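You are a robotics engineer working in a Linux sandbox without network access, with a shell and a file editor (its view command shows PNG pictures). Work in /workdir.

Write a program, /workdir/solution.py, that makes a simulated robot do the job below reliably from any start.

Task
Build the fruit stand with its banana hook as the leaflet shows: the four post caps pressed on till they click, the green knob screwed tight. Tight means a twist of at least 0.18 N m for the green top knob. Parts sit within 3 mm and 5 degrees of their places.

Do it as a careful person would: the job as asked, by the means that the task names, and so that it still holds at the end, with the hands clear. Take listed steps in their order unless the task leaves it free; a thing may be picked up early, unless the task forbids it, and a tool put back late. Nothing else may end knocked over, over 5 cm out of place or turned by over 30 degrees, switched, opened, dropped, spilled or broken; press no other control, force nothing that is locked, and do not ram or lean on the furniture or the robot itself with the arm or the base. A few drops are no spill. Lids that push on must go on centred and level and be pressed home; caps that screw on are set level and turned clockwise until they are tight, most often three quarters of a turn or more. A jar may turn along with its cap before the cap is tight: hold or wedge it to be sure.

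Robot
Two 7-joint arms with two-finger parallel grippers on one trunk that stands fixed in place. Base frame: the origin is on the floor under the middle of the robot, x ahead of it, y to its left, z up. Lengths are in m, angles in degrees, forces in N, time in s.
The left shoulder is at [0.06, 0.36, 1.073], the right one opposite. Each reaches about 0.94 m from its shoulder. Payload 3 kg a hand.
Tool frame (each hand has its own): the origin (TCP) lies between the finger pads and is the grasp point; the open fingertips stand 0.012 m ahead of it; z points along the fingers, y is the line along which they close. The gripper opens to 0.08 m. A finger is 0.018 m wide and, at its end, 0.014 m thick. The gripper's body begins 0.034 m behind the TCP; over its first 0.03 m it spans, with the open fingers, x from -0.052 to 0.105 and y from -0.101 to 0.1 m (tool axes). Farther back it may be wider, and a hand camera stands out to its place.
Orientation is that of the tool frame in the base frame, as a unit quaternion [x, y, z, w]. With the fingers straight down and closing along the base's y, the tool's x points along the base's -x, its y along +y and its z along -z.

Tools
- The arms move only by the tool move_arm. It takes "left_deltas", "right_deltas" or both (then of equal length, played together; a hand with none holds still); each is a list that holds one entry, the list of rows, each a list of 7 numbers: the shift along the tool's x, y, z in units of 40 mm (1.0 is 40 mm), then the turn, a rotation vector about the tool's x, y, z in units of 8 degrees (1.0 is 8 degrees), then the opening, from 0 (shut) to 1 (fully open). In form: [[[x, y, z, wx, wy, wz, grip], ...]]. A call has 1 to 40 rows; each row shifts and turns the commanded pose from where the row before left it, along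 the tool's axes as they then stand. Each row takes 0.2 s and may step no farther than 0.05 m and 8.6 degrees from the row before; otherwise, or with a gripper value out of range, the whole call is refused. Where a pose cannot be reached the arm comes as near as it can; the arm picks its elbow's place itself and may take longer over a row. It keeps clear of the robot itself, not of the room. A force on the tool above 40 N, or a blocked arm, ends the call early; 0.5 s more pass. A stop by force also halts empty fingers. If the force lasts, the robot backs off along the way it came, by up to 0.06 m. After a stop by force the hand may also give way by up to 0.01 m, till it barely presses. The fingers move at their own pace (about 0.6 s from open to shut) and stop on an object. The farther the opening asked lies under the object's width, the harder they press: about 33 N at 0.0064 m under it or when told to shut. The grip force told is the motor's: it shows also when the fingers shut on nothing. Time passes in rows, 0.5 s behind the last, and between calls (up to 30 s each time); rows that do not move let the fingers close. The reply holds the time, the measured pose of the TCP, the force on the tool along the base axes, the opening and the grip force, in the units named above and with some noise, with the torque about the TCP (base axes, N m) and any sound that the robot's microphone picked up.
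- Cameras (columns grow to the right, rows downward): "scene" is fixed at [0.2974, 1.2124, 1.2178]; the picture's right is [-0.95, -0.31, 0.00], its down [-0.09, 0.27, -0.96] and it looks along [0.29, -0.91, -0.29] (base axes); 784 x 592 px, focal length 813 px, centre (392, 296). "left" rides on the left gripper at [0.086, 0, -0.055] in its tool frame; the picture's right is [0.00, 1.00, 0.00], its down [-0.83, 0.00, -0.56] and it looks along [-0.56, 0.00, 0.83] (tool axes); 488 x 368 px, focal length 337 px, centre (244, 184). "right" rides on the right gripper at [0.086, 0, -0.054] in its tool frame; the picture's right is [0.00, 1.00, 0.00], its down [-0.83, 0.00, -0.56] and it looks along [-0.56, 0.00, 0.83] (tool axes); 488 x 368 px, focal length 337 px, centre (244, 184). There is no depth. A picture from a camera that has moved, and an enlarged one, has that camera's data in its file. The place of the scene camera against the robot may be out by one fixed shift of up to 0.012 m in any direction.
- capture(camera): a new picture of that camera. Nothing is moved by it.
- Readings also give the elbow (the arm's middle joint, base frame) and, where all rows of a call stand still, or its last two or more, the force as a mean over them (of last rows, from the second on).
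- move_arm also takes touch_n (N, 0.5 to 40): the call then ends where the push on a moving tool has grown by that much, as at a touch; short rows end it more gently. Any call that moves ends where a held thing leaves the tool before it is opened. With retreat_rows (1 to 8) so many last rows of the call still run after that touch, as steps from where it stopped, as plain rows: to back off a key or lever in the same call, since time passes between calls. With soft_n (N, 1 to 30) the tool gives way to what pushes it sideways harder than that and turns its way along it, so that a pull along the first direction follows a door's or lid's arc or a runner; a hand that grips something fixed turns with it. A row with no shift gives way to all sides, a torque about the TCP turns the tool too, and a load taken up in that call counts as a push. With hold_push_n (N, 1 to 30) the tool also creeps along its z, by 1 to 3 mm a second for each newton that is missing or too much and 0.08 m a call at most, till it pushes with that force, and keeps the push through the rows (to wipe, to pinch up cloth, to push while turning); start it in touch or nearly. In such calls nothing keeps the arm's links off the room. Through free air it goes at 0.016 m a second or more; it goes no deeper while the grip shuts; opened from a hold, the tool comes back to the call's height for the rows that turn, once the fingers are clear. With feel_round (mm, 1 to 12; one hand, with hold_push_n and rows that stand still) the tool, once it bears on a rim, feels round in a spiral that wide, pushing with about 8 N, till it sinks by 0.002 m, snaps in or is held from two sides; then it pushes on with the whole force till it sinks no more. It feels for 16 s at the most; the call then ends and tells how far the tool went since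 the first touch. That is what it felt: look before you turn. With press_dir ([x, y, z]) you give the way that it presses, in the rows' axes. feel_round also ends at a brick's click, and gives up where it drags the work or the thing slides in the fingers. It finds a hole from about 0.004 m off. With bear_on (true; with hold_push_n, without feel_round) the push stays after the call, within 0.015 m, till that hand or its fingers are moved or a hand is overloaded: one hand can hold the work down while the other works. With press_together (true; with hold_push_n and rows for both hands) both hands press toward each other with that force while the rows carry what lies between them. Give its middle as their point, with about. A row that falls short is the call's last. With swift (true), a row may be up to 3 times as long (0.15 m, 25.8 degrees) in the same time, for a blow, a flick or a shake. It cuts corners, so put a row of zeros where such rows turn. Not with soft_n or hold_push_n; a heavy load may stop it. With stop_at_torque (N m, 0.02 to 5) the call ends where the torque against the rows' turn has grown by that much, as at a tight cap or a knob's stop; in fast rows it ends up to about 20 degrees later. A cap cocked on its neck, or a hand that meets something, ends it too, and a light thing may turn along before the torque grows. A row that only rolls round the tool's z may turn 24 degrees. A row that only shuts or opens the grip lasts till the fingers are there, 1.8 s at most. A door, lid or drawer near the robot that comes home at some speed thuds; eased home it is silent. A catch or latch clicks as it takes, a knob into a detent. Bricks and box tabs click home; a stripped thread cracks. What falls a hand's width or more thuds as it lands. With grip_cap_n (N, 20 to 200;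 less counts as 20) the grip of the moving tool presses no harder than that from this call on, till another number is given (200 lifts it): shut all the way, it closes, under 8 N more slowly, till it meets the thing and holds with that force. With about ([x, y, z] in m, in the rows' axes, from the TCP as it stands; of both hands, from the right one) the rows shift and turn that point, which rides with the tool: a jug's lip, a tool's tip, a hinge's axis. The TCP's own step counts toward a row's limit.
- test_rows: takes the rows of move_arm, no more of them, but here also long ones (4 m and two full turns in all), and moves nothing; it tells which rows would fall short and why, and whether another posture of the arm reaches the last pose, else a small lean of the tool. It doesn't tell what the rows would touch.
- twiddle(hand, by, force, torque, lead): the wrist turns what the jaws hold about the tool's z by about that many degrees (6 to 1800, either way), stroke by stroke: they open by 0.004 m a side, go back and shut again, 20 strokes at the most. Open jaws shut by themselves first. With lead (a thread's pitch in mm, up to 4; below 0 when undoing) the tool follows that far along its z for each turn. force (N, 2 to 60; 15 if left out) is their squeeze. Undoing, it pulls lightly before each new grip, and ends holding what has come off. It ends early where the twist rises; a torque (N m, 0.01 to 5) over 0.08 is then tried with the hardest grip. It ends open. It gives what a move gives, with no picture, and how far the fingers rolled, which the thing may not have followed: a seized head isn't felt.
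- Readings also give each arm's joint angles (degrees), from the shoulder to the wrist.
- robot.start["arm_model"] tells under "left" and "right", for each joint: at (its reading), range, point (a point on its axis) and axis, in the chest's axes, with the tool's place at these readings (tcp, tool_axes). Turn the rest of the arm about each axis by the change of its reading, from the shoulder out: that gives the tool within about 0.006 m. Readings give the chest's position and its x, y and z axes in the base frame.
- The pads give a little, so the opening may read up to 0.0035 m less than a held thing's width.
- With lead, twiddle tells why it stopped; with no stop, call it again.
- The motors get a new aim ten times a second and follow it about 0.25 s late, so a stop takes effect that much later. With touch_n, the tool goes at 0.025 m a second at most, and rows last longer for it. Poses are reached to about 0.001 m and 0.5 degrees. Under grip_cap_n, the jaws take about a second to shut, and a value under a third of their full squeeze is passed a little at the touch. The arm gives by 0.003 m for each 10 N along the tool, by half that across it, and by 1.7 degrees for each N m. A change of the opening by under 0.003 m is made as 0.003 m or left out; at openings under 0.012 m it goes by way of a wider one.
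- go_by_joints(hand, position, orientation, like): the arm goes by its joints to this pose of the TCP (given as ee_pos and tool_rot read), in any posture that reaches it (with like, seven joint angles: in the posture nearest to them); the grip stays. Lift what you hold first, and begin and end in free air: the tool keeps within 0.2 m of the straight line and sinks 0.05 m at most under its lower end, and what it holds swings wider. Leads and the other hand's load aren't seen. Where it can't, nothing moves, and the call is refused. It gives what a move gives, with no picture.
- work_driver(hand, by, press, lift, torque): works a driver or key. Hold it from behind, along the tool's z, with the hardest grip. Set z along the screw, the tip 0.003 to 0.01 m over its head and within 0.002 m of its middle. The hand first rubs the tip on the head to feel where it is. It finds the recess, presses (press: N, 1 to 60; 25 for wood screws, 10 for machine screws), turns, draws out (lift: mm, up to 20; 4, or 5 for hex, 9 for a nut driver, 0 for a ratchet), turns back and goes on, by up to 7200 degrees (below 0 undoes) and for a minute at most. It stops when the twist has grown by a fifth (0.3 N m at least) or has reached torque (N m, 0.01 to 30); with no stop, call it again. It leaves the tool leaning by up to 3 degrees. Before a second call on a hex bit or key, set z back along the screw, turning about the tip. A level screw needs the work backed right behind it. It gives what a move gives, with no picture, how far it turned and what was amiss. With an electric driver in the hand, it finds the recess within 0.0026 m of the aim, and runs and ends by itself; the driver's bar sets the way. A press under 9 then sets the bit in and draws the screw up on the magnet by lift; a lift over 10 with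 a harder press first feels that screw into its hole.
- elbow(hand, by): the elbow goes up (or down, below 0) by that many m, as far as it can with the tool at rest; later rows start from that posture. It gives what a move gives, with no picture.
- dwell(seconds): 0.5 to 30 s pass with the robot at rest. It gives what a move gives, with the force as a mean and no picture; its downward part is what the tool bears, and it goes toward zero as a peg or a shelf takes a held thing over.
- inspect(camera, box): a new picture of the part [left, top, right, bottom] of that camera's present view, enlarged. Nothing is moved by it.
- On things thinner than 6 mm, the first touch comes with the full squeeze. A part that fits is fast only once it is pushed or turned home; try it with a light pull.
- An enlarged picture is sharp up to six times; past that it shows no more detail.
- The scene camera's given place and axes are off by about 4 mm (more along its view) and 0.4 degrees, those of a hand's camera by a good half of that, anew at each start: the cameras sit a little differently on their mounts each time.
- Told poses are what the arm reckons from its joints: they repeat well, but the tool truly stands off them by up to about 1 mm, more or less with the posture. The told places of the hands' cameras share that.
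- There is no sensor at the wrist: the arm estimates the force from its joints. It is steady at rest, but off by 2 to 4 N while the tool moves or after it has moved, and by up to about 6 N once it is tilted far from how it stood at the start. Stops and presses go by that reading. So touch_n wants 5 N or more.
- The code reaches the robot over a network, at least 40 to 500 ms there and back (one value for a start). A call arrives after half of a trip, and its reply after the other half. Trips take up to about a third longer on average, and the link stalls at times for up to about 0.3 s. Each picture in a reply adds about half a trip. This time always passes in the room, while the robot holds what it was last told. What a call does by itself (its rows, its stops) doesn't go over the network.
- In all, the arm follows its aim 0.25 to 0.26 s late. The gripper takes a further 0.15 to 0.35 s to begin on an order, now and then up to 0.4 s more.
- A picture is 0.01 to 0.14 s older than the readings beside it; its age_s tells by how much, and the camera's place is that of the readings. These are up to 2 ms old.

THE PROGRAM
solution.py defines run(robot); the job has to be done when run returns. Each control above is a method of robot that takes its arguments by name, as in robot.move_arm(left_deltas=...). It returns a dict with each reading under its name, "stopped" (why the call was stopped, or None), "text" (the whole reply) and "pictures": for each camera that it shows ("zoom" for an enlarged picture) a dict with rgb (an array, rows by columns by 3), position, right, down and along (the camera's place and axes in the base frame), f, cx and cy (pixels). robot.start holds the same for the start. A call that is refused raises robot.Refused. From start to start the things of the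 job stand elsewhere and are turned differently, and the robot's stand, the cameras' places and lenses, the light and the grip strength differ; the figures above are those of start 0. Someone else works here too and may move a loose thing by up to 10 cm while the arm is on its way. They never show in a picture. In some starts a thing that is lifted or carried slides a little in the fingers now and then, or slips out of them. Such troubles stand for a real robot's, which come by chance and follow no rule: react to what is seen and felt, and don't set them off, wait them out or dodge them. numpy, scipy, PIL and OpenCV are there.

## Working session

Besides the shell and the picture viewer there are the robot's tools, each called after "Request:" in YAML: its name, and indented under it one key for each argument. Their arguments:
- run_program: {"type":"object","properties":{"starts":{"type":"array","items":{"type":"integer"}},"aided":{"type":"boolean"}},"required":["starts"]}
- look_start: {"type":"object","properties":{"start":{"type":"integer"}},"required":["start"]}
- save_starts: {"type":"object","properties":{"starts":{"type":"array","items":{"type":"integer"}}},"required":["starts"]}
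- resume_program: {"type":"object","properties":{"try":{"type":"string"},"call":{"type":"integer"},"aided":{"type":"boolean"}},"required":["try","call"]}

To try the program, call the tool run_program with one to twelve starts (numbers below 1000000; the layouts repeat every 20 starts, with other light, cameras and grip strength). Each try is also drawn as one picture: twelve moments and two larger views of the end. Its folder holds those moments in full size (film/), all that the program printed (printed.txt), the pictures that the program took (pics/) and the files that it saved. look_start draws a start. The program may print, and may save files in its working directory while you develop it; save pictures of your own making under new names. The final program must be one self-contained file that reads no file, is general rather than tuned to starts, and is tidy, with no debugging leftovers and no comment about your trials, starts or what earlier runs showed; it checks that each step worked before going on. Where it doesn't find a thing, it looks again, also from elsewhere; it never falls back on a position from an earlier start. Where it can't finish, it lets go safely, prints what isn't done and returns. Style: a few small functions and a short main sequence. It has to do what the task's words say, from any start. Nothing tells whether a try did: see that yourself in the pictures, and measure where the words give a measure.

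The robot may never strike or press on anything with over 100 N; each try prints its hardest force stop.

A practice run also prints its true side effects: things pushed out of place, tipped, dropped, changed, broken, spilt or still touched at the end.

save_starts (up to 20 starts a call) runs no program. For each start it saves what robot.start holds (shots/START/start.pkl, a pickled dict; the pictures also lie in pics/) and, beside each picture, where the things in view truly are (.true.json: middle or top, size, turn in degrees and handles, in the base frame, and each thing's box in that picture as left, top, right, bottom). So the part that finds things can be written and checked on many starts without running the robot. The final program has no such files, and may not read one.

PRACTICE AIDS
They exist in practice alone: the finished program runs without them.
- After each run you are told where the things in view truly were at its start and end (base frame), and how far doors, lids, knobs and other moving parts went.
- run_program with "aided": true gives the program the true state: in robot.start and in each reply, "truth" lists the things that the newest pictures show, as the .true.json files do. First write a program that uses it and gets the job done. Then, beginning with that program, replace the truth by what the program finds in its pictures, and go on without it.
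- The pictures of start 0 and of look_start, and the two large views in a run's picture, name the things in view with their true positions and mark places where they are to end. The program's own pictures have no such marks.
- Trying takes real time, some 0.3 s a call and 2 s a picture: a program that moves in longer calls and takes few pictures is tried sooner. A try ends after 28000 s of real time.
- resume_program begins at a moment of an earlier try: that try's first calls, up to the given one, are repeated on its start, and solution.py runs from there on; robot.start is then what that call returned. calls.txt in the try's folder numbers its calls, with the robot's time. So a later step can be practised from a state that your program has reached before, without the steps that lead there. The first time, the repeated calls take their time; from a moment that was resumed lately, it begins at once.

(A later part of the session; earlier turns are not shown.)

```bash
cd /workdir/dev; cat geo.py shapes.py vis.py
```

```text
import copy
import functools
import itertools
from dataclasses import dataclass
from typing import Callable

import cv2
import numpy as np
from scipy.spatial.transform import Rotation


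# ---------------------------------------------------------------- geometry (mm, degrees)

def pose(at=(0, 0, 0), yaw=0.0, turn=(0, 0, 0)):
    """A 4x4 pose: the rotation vector `turn`, then `yaw` about z, then the shift `at`."""
    T = np.eye(4)
    T[:3, :3] = (Rotation.from_rotvec([0, 0, yaw], degrees=True) * Rotation.from_rotvec(turn, degrees=True)).as_matrix()
    T[:3, 3] = at
    return T


inv = np.linalg.inv
norm = np.linalg.norm


def apply(T, points):
    return np.asarray(points, float) @ T[:3, :3].T + T[:3, 3]


def unit(v):
    return v / np.maximum(norm(v, axis=-1, keepdims=True), 1e-9)


def rotvec(T):
    return Rotation.from_matrix(T[:3, :3]).as_rotvec(degrees=True)


def yaw_of(T):
    return np.degrees(np.arctan2(T[1, 0] - T[0, 1], T[0, 0] + T[1, 1]))


def box(x, y, z):
    """A box from three ranges; a single number stands for a width around zero."""
    return np.array([sorted(r) if np.ndim(r) else (-r / 2, r / 2) for r in (x, y, z)], float).T


def carve(block, *holes):
    """The boxes that remain of a block when the holes are cut out of it."""
    blocks = [block]
    for hole in holes:
        kept = []
        for b in blocks:
            if np.any(b[0] >= hole[1]) or np.any(b[1] <= hole[0]):
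                kept.append(b)
                continue
            b = b.copy()
            for axis, side in itertools.product((2, 0, 1), (0, 1)):
                if b[0, axis] < hole[side, axis] < b[1, axis]:
                    kept.append(b.copy())
                    kept[-1][1 - side, axis] = b[side, axis] = hole[side, axis]
        blocks = kept
    return blocks


def gap(boxes, points):
    """Signed distance of each point from the nearest box."""
    d = np.maximum(boxes[:, 0] - points[:, None], points[:, None] - boxes[:, 1])
    return (norm(np.maximum(d, 0), axis=2) + np.minimum(d.max(2), 0)).min(1)


def hidden(boxes, eye, points):
    """Which points lie behind one of the boxes, seen from the eye."""
    ray = (eye - points)[:, None] + 1e-9
    a, b = (boxes[:, 0] - points[:, None]) / ray, (boxes[:, 1] - points[:, None]) / ray
    enter, leave = np.minimum(a, b).max(2), np.maximum(a, b).min(2)
    return ((leave > np.maximum(enter, 0)) & (leave < 1)).any(1)


class Shape:
    """A solid of boxes and convex turned bodies (x, y, [(radius, z), ...]), with its edges sampled."""

    def __init__(self, boxes=(), turned=(), bevel=0.0, step=4.0):
        self.bevel = bevel
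        self.blocks = np.reshape(boxes, (-1, 2, 3))
        ring = np.exp(2j * np.pi * np.arange(48) / 48)
        self.turned, cores = [], []
        for x, y, profile in turned:
            self.turned.append(np.array([(x + r * c.real, y + r * c.imag, z) for r, z in profile for c in ring]))
            for ((r0, z0), (r1, z1)), c in itertools.product(zip(profile, profile[1:]), ring[2:12:4]):
                if z1 - z0 > 2:
                    cores.append(box(2 * c.real * min(r0, r1), 2 * c.imag * min(r0, r1), (z0, z1)) + (x, y, 0))
        self.boxes = np.reshape([*self.blocks, *cores], (-1, 2, 3))
        self.edges = self.sample_edges(step) if len(self.blocks) else np.zeros((0, 4, 3))
        self.points = np.vstack([self.edges[:, 0], *(body[::4] for body in self.turned)])
        self.bounds = np.array([self.points.min(0), self.points.max(0)])
        self.corners = np.array(list(itertools.product(*self.bounds.T)))

    def sample_edges(self, step):
        """Per sample: point, tangent and the normals of the two faces that meet there."""
        found = {}
        for b, axis, i, j in itertools.product(self.blocks, range(3), (0, 1), (0, 1)):
            t, u, v = np.roll(np.eye(3), -axis, 0)
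            length = b[1, axis] - b[0, axis]
            n = max(round(length / step), min(2, round(length / 2)))
            along = b[0, axis] + (np.arange(n) + 0.5) * length / max(n, 1)
            points = along[:, None] * t + b[i] * u + b[j] * v
            quadrants = [(su * u, sv * v) for su in (-1, 1) for sv in (-1, 1)]
            solid = np.array([gap(self.blocks, points + 0.05 * (p + q)) < 0 for p, q in quadrants]).T
            for point, s in zip(points, solid):
                if s.sum() == 1:
                    p, q = quadrants[s.argmax()]
                    found[tuple((point / 1.5).round())] = point, t, -p, -q
        return np.array(list(found.values()))

    def outline(self, eye):
        """Edge points as seen from the eye, their tangents and the way out of the solid at each."""
        p, t, a, b = self.edges.transpose(1, 0, 2)
        ray = unit(eye - p)
        front_a, front_b = (a * ray).sum(1) > 0, (b * ray).sum(1) > 0
        rim = front_a != front_b
        side = unit(np.cross(t, ray))
        side *= np.sign((side * (a + b)).sum(1))[:, None]
        out = np.where(rim[:, None], side, unit(a + b))
        seen = (front_a | front_b) & (abs((t * ray).sum(1)) < 0.97)
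        rows = [v[seen] for v in (p + self.bevel * (out - a - b), t, out)]
        for body in self.turned:
            middle = body.mean(0)
            axes = np.linalg.svd((middle - eye)[None])[2]
            local = (body - eye) @ axes.T
            hull = body[cv2.convexHull((1e3 * local[:, 1:] / local[:, :1]).astype(np.float32), returnPoints=False)[:, 0]]
            chord = np.roll(hull, -1, 0) - hull
            flat = norm(chord @ axes[1:].T, axis=1)
            run = np.concatenate([[0], np.cumsum(flat)])
            at = np.linspace(0, run[-1], max(30, int(run[-1] / 2)), endpoint=False)
            k = np.searchsorted(run, at, "right") - 1
            q = hull[k] + chord[k] * ((at - run[k]) / flat[k])[:, None]
            side = unit(np.cross(chord[k], eye - q))
            side *= np.sign((side * (q - middle)).sum(1))[:, None]
            rows = [np.concatenate(v) for v in zip(rows, (q, unit(chord[k]), side))]
        return rows


class Thing:
    """A shape at a pose; `kind` is set for the parts of the kit."""

    def __init__(self, shape, T, kind=None):
        self.shape, self.T, self.kind = shape, T, kind


def clearance(solid, things, enough=30.0):
    """The least distance between a solid and the things, counted up to `enough`."""
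    least = enough
    for thing in things:
        for a, b in ((solid, thing), (thing, solid)):
            points = apply(inv(a.T) @ b.T, b.shape.points)
            near = points[np.all((points > a.shape.bounds[0] - least) & (points < a.shape.bounds[1] + least), 1)]
            if len(near):
                least = min(least, gap(a.shape.boxes, near).min())
    return least


# ---------------------------------------------------------------- the kit
# Each part's frame lies under its middle, with x along its length. The base's lies under the crate's middle.

TABLE, MAT, PLATE, POST_TOP = 740.0, 748.0, 20.0, 89.0
POSTS = [(85.3 * sx, 112.4 * sy) for sx in (1, -1) for sy in (1, -1)]
SOCKET_X, SOCKET_TOP = 127.0, 55.7
GROOVE_Y = (60.3, -60.3)
NOTCH_X = (54.0, 18.0, -18.0, -54.0)


def base_shape():
    boxes = carve(box((-102, 148), 260.3, (0, PLATE)), *(box(142, 15.4, (14, 30)) + (0, y, 0) for y in GROOVE_Y))
    boxes += carve(box(40.5, 48, (PLATE, SOCKET_TOP)) + (SOCKET_X, 0, 0), box(23, 23, (0, 99)) + (SOCKET_X, 0, 0))
    for x, y in POSTS:
        slots = box(9.4, -np.sign(y) * np.array([6, 20]), (0, 99)), box(-np.sign(x) * np.array([6, 20]), 9.4, (0, 99))
        boxes += [b + (x, y, 0) for b in carve(box(26, 26, (PLATE, POST_TOP)), *slots)]
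    return Shape(boxes, [(x, y, [(4, POST_TOP), (4, 95), (3, 97)]) for x, y in POSTS], step=6.0)


@functools.cache
def hand_shape(opening):
    """The gripper in its tool frame: fingers, palm, camera and wrist."""
    fingers = [box(20, side * (opening / 2 + np.array(y)), z) for side in (1, -1)
               for y, z in (((0, 14), (-11, 12)), ((7, 21), (-20, -11)), ((13, 27), (-34, -20)))]
    body = [box(42, 202, (-60, -34)), box(62, 204, (-110, -60)), box((-52, -30), 34, (-98, -56)),
            box((30, 80), 12, (-100, -60)), box((72, 105), 28, (-75, -38)), box(92, (-100, 92), (-150, -110)),
            box(100, 100, (-260, -150))]
    return Shape(fingers + body, step=9.0)


@dataclass(frozen=True, eq=False)
class Kind:
    """One kind of part: how it looks, how it is held and how it goes in."""
    name: str
    count: int
    shape: Shape
    colour: str
    footprint: np.ndarray    # a box that the part fills
    turns: tuple = (0, 180)  # turns about z that leave it the same
    width: float = 0         # between the fingers
    grip_z: tuple = (0,)     # heights of the TCP over its foot, best first
    grip_x: tuple = (0,)     # places along it for the TCP, best first
    leans: tuple = (0, 8, -8, 15, -15)
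    play: tuple = (0,) * 6   # how far it can shift and turn there


QUARTERS = (0, 90, 180, 270)
ROUND = tuple(range(0, 360, 30))
BASE = Kind("base", 1, base_shape(), "light", box((-102, 148), 260, (15, 20)), (0,))
BEARER = Kind("bearer", 2, Shape(carve(box(140, 14, (0, 21)), *(box(19.5, 20, (14, 30)) + (x, 0, 0) for x in NOTCH_X))),
              "dark", box(140, 14, (0, 14)), width=14, grip_z=(20,), grip_x=(0, 36, -36),
              play=(0.5, 0.3, 0, 0, 0, 0.2))
SLAT = Kind("slat", 4, Shape([box(208, 18, (0, 14))], bevel=1.0),
            "light", box(208, 18, (0, 14)), width=18, grip_z=(14.5,), grip_x=(0, 15, -15, 30, -30))
END_BOARD = Kind("end board", 2, Shape([box(155, 8, (0, 68))], bevel=1.0),
                 "light", box(155, 8, (26, 68)), width=8, grip_z=(60,), grip_x=(0, 15, -15, 30, -30))
LONG_BOARD = Kind("long board", 4, Shape([box(209, 8, (0, 34))], bevel=1.0),
                  "dark", box(209, 8, (12, 34)), width=8, grip_z=(25, 30, 35), grip_x=(0, 15, -15, 37, -37))
CAP = Kind("cap", 4, Shape(turned=[(0, 0, [(16, 0), (16, 13.1), (12, 18.2), (7, 20.3), (0, 21)])]),
           "dark", box(28, 28, (0, 13)), ROUND, width=32, grip_z=(14,))
MAST = Kind("mast", 1, Shape([box(22, 22, (0, 220)), box(13, 13, (220, 239.5))],
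                             [(0, 0, [(2.9, 239.5), (2.9, 250), (2, 251)])], bevel=1.0),
            "light", box(22, 22, (45, 130)), QUARTERS, width=13, grip_z=(234,))
HOOK_ARM = Kind("hook arm", 1, Shape(carve(box((-16, 100), 26, (0, 20)), box(14, 14, (-1, 30)))),
                "light", box((-16, 100), 26, (0, 20)), (0,), width=26, grip_z=(15,), grip_x=(35, 50),
                play=(0.3, 0.3, 0.3, 0.5, 1.5, 1.5))
KNOB = Kind("knob", 1, Shape(turned=[(0, 0, [(12, 0), (12, 13)]),
                                     (0, 0, [(12, 13), (16, 16.3), (16, 22.8), (14.6, 25.4), (13.3, 26.7), (0, 27)])]),
            "green", box(28, 28, (16, 24)), ROUND, width=32, grip_z=(20,), leans=(0,))
PARTS = (KNOB, CAP, MAST, HOOK_ARM, BEARER, SLAT, END_BOARD, LONG_BOARD)


# ---------------------------------------------------------------- seeing

def camera_pose(picture):
    T = pose(1000 * np.asarray(picture["position"]))
    T[:3, :3] = Rotation.from_matrix(np.transpose([picture[k] for k in ("right", "down", "along")])).as_matrix()
    return T


def chroma(rgb):
    log = np.log(cv2.GaussianBlur(np.asarray(rgb, np.float32), (0, 0), 1.0) + 4)
    return log[..., :2] - log[..., 1:], log.mean(2)


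def white_of(picture):
    """The tint of the table top, which serves as white."""
    tint, light = chroma(picture["rgb"])
    pale = tint[..., 1] < 0.3
    return np.median(tint[pale & (light >= np.percentile(light[pale], 85))], 0)


class View:
    """A picture with its camera's pose; `blockers` are the robot's hands as they stood."""

    def __init__(self, picture, T, white, blockers):
        self.image = cv2.GaussianBlur(np.asarray(picture["rgb"], np.float32), (0, 0), 0.7)
        self.f, self.centre = picture["f"], np.array([picture["cx"], picture["cy"]]) - 0.5
        self.T, self.white, self.blockers = T, white, blockers

    @property
    def eye(self):
        return self.T[:3, 3]

    def colours(self):
        red, yellow = np.moveaxis(chroma(self.image)[0] - self.white, 2, 0)
        wood = (red > 0.05) & (red + yellow > 0.3)
        return {"light": wood & (yellow > 1.45 * red), "dark": wood & (yellow <= 1.45 * red),
                "green": (red < -0.2) & (yellow > 0.2), "mat": (red < -0.1) & (yellow < 0.15)}

    def project(self, points):
        local = apply(inv(self.T), points)
        return self.centre + self.f * local[..., :2] / np.maximum(local[..., 2:], 1)

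    def shows(self, points, things=()):
        """Which points lie in the picture with neither a hand nor one of the things before them."""
        uv = self.project(points)
        shown = np.all((uv > 3) & (uv < np.array(self.image.shape[1::-1]) - 4), 1)
        for thing in (*things, *self.blockers):
            back = inv(thing.T)
            eye, local = apply(back, self.eye), apply(back, points)
            test = np.flatnonzero(shown)
            if gap(thing.shape.bounds[None], eye[None])[0] > 0:
                test = test[hidden(thing.shape.bounds[None], eye, local[test])]
            shown[test] = ~hidden(thing.shape.boxes, eye, local[test])
        return shown

    def edges(self, thing, others):
        """Points and tangents of the thing's edges that show in this view."""
        p, t, out = thing.shape.outline(apply(inv(thing.T), self.eye))
        p, t, out = apply(thing.T, p), t @ thing.T[:3, :3].T, out @ thing.T[:3, :3].T
        shown = self.shows(p + (0.2 + thing.shape.bevel / 2) * out + 1.5 * unit(self.eye - p), {thing, *others})
        return p[shown], t[shown]

    def measure(self, p, t, reach):
        """For each model edge: its normal, the offsets and strengths of picture edges near it, and mm a pixel."""
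        uv = self.project(p)
        along = unit(self.project(p + 0.1 * t) - uv)
        across = along[:, ::-1] * (1, -1)
        normal = unit(np.cross(t, self.eye - p))
        rate = ((self.project(p + 0.1 * normal) - uv) * across).sum(1) / 0.1
        span = int(np.clip(reach * np.median(abs(rate)), 3, 50)) + 2
        steps = np.arange(-span, span + 1)
        profile = 0
        for k in (-3, -1.5, 0, 1.5, 3):
            grid = (uv[:, None] + k * along[:, None] + steps[:, None] * across[:, None]).astype(np.float32)
            profile = profile + cv2.remap(self.image, grid, None, cv2.INTER_CUBIC, borderMode=cv2.BORDER_REPLICATE) / 5
        change = (profile[:, 2:] - profile[:, :-2]) / 2
        grey = change.mean(2, keepdims=True)
        slope = np.sqrt(grey[..., 0] ** 2 + 4 * ((change - grey) ** 2).mean(2))
        before, here, after = slope[:, :-2], slope[:, 1:-1], slope[:, 2:]
        peak = (here > before) & (here >= after)
        offset = steps[2:-2] + peak * 0.5 * (after - before) / np.maximum(2 * here - before - after, 1e-6)
        strength = peak * here ** 2 / (here ** 2 + (0.025 * (25 + profile[:, 2:-2].mean(2))) ** 2)
        best = np.argsort(-strength, 1)[:, :5]
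        offset, strength = np.take_along_axis(offset, best, 1), np.take_along_axis(strength, best, 1)
        return normal, offset / rate[:, None], strength, 1 / abs(rate)


def freedom(members, shift, turn, frame=None):
    """An unknown rigid motion of some things or views, with its spread along and about the axes of a frame.

    Without a frame, each member moves in its own."""
    sigma = np.maximum(np.hstack([np.broadcast_to(shift, 3), np.broadcast_to(turn, 3)]), 1e-3)
    return {m: m.T if frame is None else frame for m in members}, sigma


def fit(views, things, freedoms, others=(), reach=4.0):
    """Move things and views within their freedoms till the things' edges lie on those in the pictures.

    Returns for each thing the share of its edges that match, in the direction of edges that matches least."""
    home = {m: m.T for frames, _ in freedoms for m in frames}
    sigma = np.hstack([s for _, s in freedoms])
    x = np.zeros(len(sigma))
    for widths in (reach * np.array([0.6, 0.45, 0.3, 0.2]), reach * np.array([0.15, 0.1, 0, 0])):
        rows = []
        for view, (index, thing) in itertools.product(views, enumerate(things)):
            p, t = view.edges(thing, [*things, *others])
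            if not len(p):
                continue
            normal, offset, strength, pixel = view.measure(p, t, max(2.5 * widths[0], 1.5))
            J = np.zeros((len(p), len(freedoms), 6))
            for k, (frames, _) in enumerate(freedoms):
                for member, sign in ((thing, 1), (view, -1)):
                    if member in frames:
                        n = normal @ frames[member][:3, :3]
                        J[:, k] += sign * np.hstack([n, np.radians(np.cross(apply(inv(frames[member]), p), n))])
            J = J.reshape(len(p), -1)
            group = 3 * index + abs(t @ thing.T[:3, :3]).argmax(1) * (len(thing.shape.blocks) > 0)
            rows.append((J, offset + (J @ x)[:, None], strength, pixel, group))
        if not rows:
            return dict.fromkeys(things, 0.0)
        J, offset, strength, pixel, group = map(np.concatenate, zip(*rows))
        for width in np.repeat(widths, 3):
            tolerance = np.hypot(width, 0.15 + 0.5 * pixel)
            miss = offset - (J @ x)[:, None]
            weight = strength * np.exp(-0.5 * (miss / tolerance[:, None]) ** 2)
            total = weight.sum(1)
            trust = 0.25 / (total + 0.15) / tolerance ** 2
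            H = (J.T * trust * total) @ J + np.diag(sigma ** -2)
            x = x + np.linalg.solve(H, J.T @ (trust * (weight * miss).sum(1)) - x / sigma ** 2)
        for member, T in home.items():
            for (frames, _), step in zip(freedoms, x.reshape(-1, 6)):
                if member in frames:
                    T = frames[member] @ pose(step[:3], turn=step[3:]) @ inv(frames[member]) @ T
            member.T = T
    seen = np.bincount(group, minlength=3 * len(things)).reshape(-1, 3)
    matched = np.bincount(group, weight.max(1) > 0.2, 3 * len(things)).reshape(-1, 3)
    overall = matched.sum(1) / (seen.sum(1) + 3)
    return dict(zip(things, ((matched + 3 * overall[:, None]) / (seen + 3)).min(1)))


CELL = 2.0
GRID = np.stack(np.meshgrid(np.arange(500, 980, CELL), np.arange(-560, 560, CELL)), -1)


def occupancy(views, colour, heights, known):
    """A map of the bench: how surely the views show that colour at all these heights."""
    votes, count = 0, 0
    for view in views:
        filled, open_to_view = True, True
        for z in heights:
            points = np.dstack([GRID, np.full(GRID.shape[:2], z)])
            uv = view.project(points).astype(np.float32)
            filled = filled & (cv2.remap(view.colours[colour].astype(np.uint8), uv, None, cv2.INTER_NEAREST) > 0)
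            coarse = points[2::4, 2::4]
            shown = view.shows(coarse.reshape(-1, 3), known).reshape(coarse.shape[:2])
            open_to_view = open_to_view & shown.repeat(4, 0).repeat(4, 1)
        votes, count = votes + (filled & open_to_view), count + open_to_view
    return (votes / (count + 0.2)).astype(np.float32) ** 2


def proposals(views, kind, floor, known):
    """Poses at which a patch of the kind's colour has the size of its footprint, best first."""
    low, high = kind.footprint
    chart = occupancy(views, kind.colour, floor + np.linspace(low[2] + 1, high[2] - 1, 3), known)
    length, width = np.round((high - low)[:2] / CELL).astype(int) - 1 | 1
    size, middle = int(np.hypot(*chart.shape)), (np.array(chart.shape[::-1]) - 1) / 2
    best, best_yaw = np.zeros_like(chart), np.zeros_like(chart)
    for yaw in range(0, 180 if kind.turns != ROUND else 1, 3):
        A = cv2.getRotationMatrix2D(tuple(middle), yaw, 1) + np.array([[0, 0, size / 2 - middle[0]], [0, 0, size / 2 - middle[1]]])
        turned = cv2.warpAffine(chart, A, (size, size))
        sides, ends = cv2.blur(turned, (length, 3)), cv2.blur(turned, (3, width))
        around = [np.roll(band, way * (extent // 2 + 4), axis)
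                  for band, extent, axis in ((sides, width, 0), (ends, length, 1)) for way in (1, -1)]
        score = cv2.blur(turned, (length, width)) - 0.5 * np.max(around, 0) - 0.5 * np.mean(around, 0)
        score = cv2.warpAffine(score, A, chart.shape[::-1], flags=cv2.WARP_INVERSE_MAP | cv2.INTER_LINEAR)
        best_yaw[score > best] = yaw
        best = np.maximum(best, score)
    while best.max() > 0.1:
        cell = np.unravel_index(best.argmax(), best.shape)
        T = pose((*GRID[cell], floor), best_yaw[cell])
        local = (GRID - GRID[cell]) @ T[:2, :2]
        best[np.all(abs(local) < (high - low)[:2] / 2 + 8, 2)] = 0
        yield T @ pose(-kind.footprint.mean(0) * (1, 1, 0))


def best_fit(views, kind, guesses, known, spread=1.5, rise=0.0):
    """The thing that fits the views best from one of the guessed poses, and how well it fits."""
    tries = []
    for T in guesses:
        thing, copies = Thing(kind.shape, T, kind), [copy.copy(view) for view in views]
        for reach in (6, 3):
            own = freedom([thing], (6, 6, rise), (0, 0, 0 if kind.turns == ROUND else 6))
            share = fit(copies, [thing], [own, *(freedom([v], spread, 0.15) for v in copies)], known, reach)[thing]
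        tries.append((thing, share))
    return max(tries, key=lambda pair: pair[1])


def find(views, kind, count, known):
    """Up to `count` things of this kind in the views, clear of the known things."""
    found, middle = [], pose(kind.footprint.mean(0))
    for T in itertools.islice(proposals(views, kind, TABLE if kind is BASE else MAT, known), count + 3):
        turns = {BASE: QUARTERS, HOOK_ARM: (0, 180), MAST: (0, 30, 60)}.get(kind, (0,))
        thing, share = best_fit(views, kind, [T @ middle @ pose(yaw=turn) @ inv(middle) for turn in turns], known + found,
                                rise=0 if kind is BASE else 2)
        if share > 0.5 and clearance(thing, known + found) > -2:
            found.append(thing)
        if len(found) == count:
            break
    return found
```

```bash
cd /workdir/dev; cat arm.py cell.py
```

```text
# ---------------------------------------------------------------- the arms

DOWN = pose(turn=(0, 180, 0))
REACH = 714.0


class Setback(Exception):
    """A step did not work, and may be tried again."""


def up(height):
    return pose((0, 0, height))


def lean(angle):
    return pose(turn=(0, angle, 0))


class Arm:
    def __init__(self, robot, side):
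        self.robot, self.side, self.sign = robot, side, 1 if side == "left" else -1
        self.opening, self.held, self.in_hand = 80.0, None, None
        self.read(robot.start)
        self.aim = self.T
        self.picture = robot.start["pictures"][side]
        self.mount = inv(self.T) @ camera_pose(self.picture)
        self.white = white_of(self.picture)

    def read(self, reply):
        self.reply = reply
        self.T = pose(1000 * np.asarray(reply[self.side + "_ee_pos"]))
        self.T[:3, :3] = Rotation.from_quat(reply[self.side + "_tool_rot"]).as_matrix()
        self.width = 1000 * reply[self.side + "_grip_width"]
        if self.held:
            self.held.T = self.T @ self.in_hand

    def hand(self, T=None, opening=None):
        return Thing(hand_shape(round(self.width if opening is None else opening)), self.T if T is None else T)

    def heading(self, T):
        """The tool's yaw, counted within the turn that this wrist can make."""
        return (yaw_of(T @ DOWN) + 70 * self.sign + 180) % 360 - 180 - 70 * self.sign

    def reaches(self, T):
        arm = apply(T, (0, 0, -207)) - (60, 360 * self.sign, 1073)
        along = arm @ T[:3, 2]
        wrist = np.hypot(norm(arm - along * T[:3, 2]) - 88, along)
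        return 290 < wrist < REACH and abs(self.heading(T) + 70 * self.sign) < 135

    def within_reach(self, T):
        """This pose, leaned toward the shoulder as far as the reach asks."""
        axis = unit(np.cross((0, 0, -1), T[:3, 3] - (60, 360 * self.sign, 1073)))
        leaned = (pose(T[:3, 3], turn=angle * axis) @ pose(-T[:3, 3]) @ T for angle in range(31))
        return next(filter(self.reaches, leaned), T)

    def blend(self, A, B, shift, turn):
        """The pose with these shares of the shift and of the turn from A to B."""
        yaws = self.heading(A), self.heading(B)
        a, b = (rotvec(pose(yaw=-yaw) @ T @ DOWN) for yaw, T in zip(yaws, (A, B)))
        return pose(A[:3, 3] + shift * (B - A)[:3, 3], yaws[0] + turn * (yaws[1] - yaws[0]), a + turn * (b - a)) @ DOWN

    def path(self, *corners, step=35.0):
        """Poses a row apart on the straight lines between these corners."""
        poses = []
        for A, B in zip(corners, corners[1:]):
            angle = abs(self.heading(B) - self.heading(A)) + np.degrees(norm(B[:3, 2] - A[:3, 2]))
            n = int(np.ceil(max(norm((B - A)[:3, 3]) / step, angle / 8) - 1e-3))
            poses += [self.blend(A, B, k / n, k / n) for k in range(1, n + 1)]
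        return poses

    def rows(self, poses):
        steps = [inv(A) @ B for A, B in zip([self.aim, *poses], poses)]
        return [[*map(float, D[:3, 3] / 40), *map(float, rotvec(D) / 8), float(self.opening / 80)] for D in steps]

    def arrive(self, reply, aim):
        """Take in a reply, and keep track of the commanded pose, from which the next rows count.

        Returns why the arm stopped early, or None."""
        self.read(reply)
        lag = inv(aim) @ self.T
        far = norm(lag[:3, 3]) > 3.5 or norm(rotvec(lag)) > 1.2
        share = 1 if reply["stopped"] or far else 0.2
        dbg('   lag', lag[:3, 3], rotvec(lag)) if norm(lag[:3, 3]) > 1.2 or norm(rotvec(lag)) > 0.6 else 0
        self.aim = aim @ pose(share * lag[:3, 3], turn=share * rotvec(lag))
        return reply["stopped"] or ("out of reach" if far and "out of reach" in reply["text"] else None)

    def follow(self, poses, **options):
        """Run through the poses, by as many rows as it takes; returns why the arm stopped early, or None."""
        while poses:
            poses = self.path(self.aim, poses[0], step=45)[:-1] + poses
            some, poses = poses[:40], poses[40:]
            if stopped := self.arrive(self.robot.move_arm(**{self.side + "_deltas": [self.rows(some)]}, **options), some[-1]):
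                return stopped

    def go(self, *goals, step=35.0, **options):
        return self.follow(self.path(self.aim, *goals, step=step) + [goals[-1]], **options)

    def grip(self, opening):
        self.opening = min(opening, 80.0)
        self.follow([self.aim])

    @property
    def clicked(self):
        return "snap" in self.reply.get("heard", "")

    def holds(self, width):
        return self.opening < width and abs(self.width - width + 1) < 3.5

    def twiddle(self, **options):
        self.read(self.robot.twiddle(hand=self.side, force=40, **options))
        self.aim, self.opening = self.T, self.width
        return self.reply["stopped"]

    def aimed(self, eye, target):
        """The tool's pose that puts its camera at the eye, looking at the target."""
        along = unit(np.subtract(target, eye))
        right = unit(np.cross((0, 0, 1), along))
        camera = pose(eye)
        camera[:3, :3] = np.transpose([right, np.cross(along, right), along])
        return camera @ inv(self.mount)


def move_both(arms, paths, **options):
    reply = arms[0].robot.move_arm(**{arm.side + "_deltas": [arm.rows(path)] for arm, path in zip(arms, paths)}, **options)
    return any([arm.arrive(reply, path[-1]) for arm, path in zip(arms, paths)])


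# ---------------------------------------------------------------- the bench

class Bench:
    """The robot and all that it knows: the stand as far as it is built, and the loose parts."""

    def __init__(self, robot):
        self.robot = robot
        self.arms = Arm(robot, "left"), Arm(robot, "right")
        self.stand, self.loose = [], []

    @property
    def base(self):
        return self.stand[0]

    def other(self, arm):
        return self.arms[arm is self.arms[0]]

    def built(self, kind):
        return [thing for thing in self.stand if thing.kind is kind]

    def missing(self, kind):
        return kind.count - sum(thing.kind is kind for thing in self.stand + self.loose)

    def obstacles(self, *excepted):
        return [thing for thing in self.stand + self.loose if thing not in excepted]

    def look(self, arm, points=None):
        """A view from this arm's camera, enlarged round the points if there are any."""
        hands = [a.hand() for a in self.arms]
        view = View(arm.picture, arm.T @ arm.mount, arm.white, hands)
        size = np.array(view.image.shape[1::-1])
        uv = np.clip(view.project(points), 0, size) if points is not None else np.array([0 * size, size])
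        half = size * np.clip(np.max(np.ptp(uv, axis=0) / size), 0.2, 1) / 2
        middle = np.clip((uv.min(0) + uv.max(0)) / 2, half, size - half)
        if half[0] > 0.45 * size[0]:
            picture = self.robot.capture(camera=arm.side)["pictures"][arm.side]
        else:
            corners = [int(v) for v in (*(middle - half), *(middle + half))]
            picture = self.robot.inspect(camera=arm.side, box=corners)["pictures"]["zoom"]
        return View(picture, view.T, arm.white, hands)

    def route(self, arm, goal):
        """Poses that lead up and across to a place over the goal, clear of all that is known."""
        things = self.obstacles(arm.held) + [self.other(arm).hand()]

        def room(T):
            solids = [arm.hand(T)] + ([Thing(arm.held.shape, T @ arm.in_hand)] if arm.held else [])
            return min(clearance(solid, things) for solid in solids)

        options = []
        for rise, (first, last) in itertools.product((0, 25, 50, 80, 120, 170), ((0, 1), (0.5, 1), (0, 0.5))):
            height = max(arm.T[2, 3], goal[2, 3]) + rise
            A, B = (up(height - T[2, 3]) @ T for T in (arm.T, goal))
            way = [*map(arm.within_reach, [A, *arm.path(A, arm.blend(A, B, first, 0), arm.blend(A, B, last, 1), B)])]
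            options.append((min(map(room, way)), way))
            if options[-1][0] >= 22:
                break
        dbg('route', arm.side, goal[:3, 3], round(arm.heading(goal)), 'room', max(o[0] for o in options), len(options))
        way = max(options, key=lambda option: option[0])[1]
        return arm.path(arm.aim, way[0]) + way[:1] + arm.path(*way)

    def travel(self, arm, goal):
        stopped = arm.follow(self.route(arm, goal)) or arm.go(goal)
        if stopped:
            raise Setback(f"the {arm.side} arm stopped on its way: {stopped}")

    def stand_by(self, arm, target=(650, 0, 800)):
        """Bring this arm aside, with its camera on the work."""
        goal = arm.aimed((460, 400 * arm.sign, 1110), target)
        if norm((goal - arm.T)[:3, 3]) > 10 or norm(rotvec(inv(goal) @ arm.T)) > 4:
            self.travel(arm, goal)

    def tour(self, shift=0):
        """Views of the whole bench, three from each hand."""
        views = {}
        for arm in self.arms:
            self.stand_by(self.other(arm))
            views[arm] = []
            for eye, target in (((490, 300), (740, 300)), ((780, 490), (780, 240)), ((550, 170), (720, 0))):
                eye, target = (np.multiply(point, (1, arm.sign)) - (shift, 0) for point in (eye, target))
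                self.travel(arm, arm.within_reach(arm.aimed((*eye, 1120 + shift), (*target, MAT))))
                views[arm].append(self.look(arm))
        self.stand_by(self.arms[1])
        return views

    def calibrate(self, views):
        """Correct the cameras' mounts, so that all views agree on where things are."""
        things = self.stand + self.loose
        before = {arm: own[0].T for arm, own in views.items()}
        for reach in (4, 2):
            freedoms = [freedom(own, 3, 0.3) for own in views.values()]
            freedoms += [freedom([thing], (3, 3, 0 if thing.kind is BASE else 1), (0, 0, 2)) for thing in things]
            fit(sum(views.values(), []), things, freedoms, reach=reach)
        for arm, own in views.items():
            arm.mount = arm.mount @ inv(before[arm]) @ own[0].T

    def survey(self):
        """Find the base and all parts that are not built in yet."""
        for shift in (0, 30):
            views = self.tour(shift)
            every = sum(views.values(), [])
            bases = find(every, BASE, 1, [])
            if not bases:
                continue
            self.move_stand(bases[0].T) if self.stand else self.stand.append(bases[0])
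            self.loose = []
            for _ in range(2):
                for kind in filter(self.missing, PARTS):
                    self.loose += find(every, kind, self.missing(kind), self.obstacles())
                self.calibrate(views)
                dbg('survey', self.base.T[:3, 3], 'missing', [k.name for k in PARTS if self.missing(k)])
                if not any(map(self.missing, PARTS)):
                    return
        if not self.stand:
            raise Setback("the base is not to be seen")

    def move_stand(self, T):
        motion = T @ inv(self.base.T)
        for thing in self.stand:
            thing.T = motion @ thing.T
```

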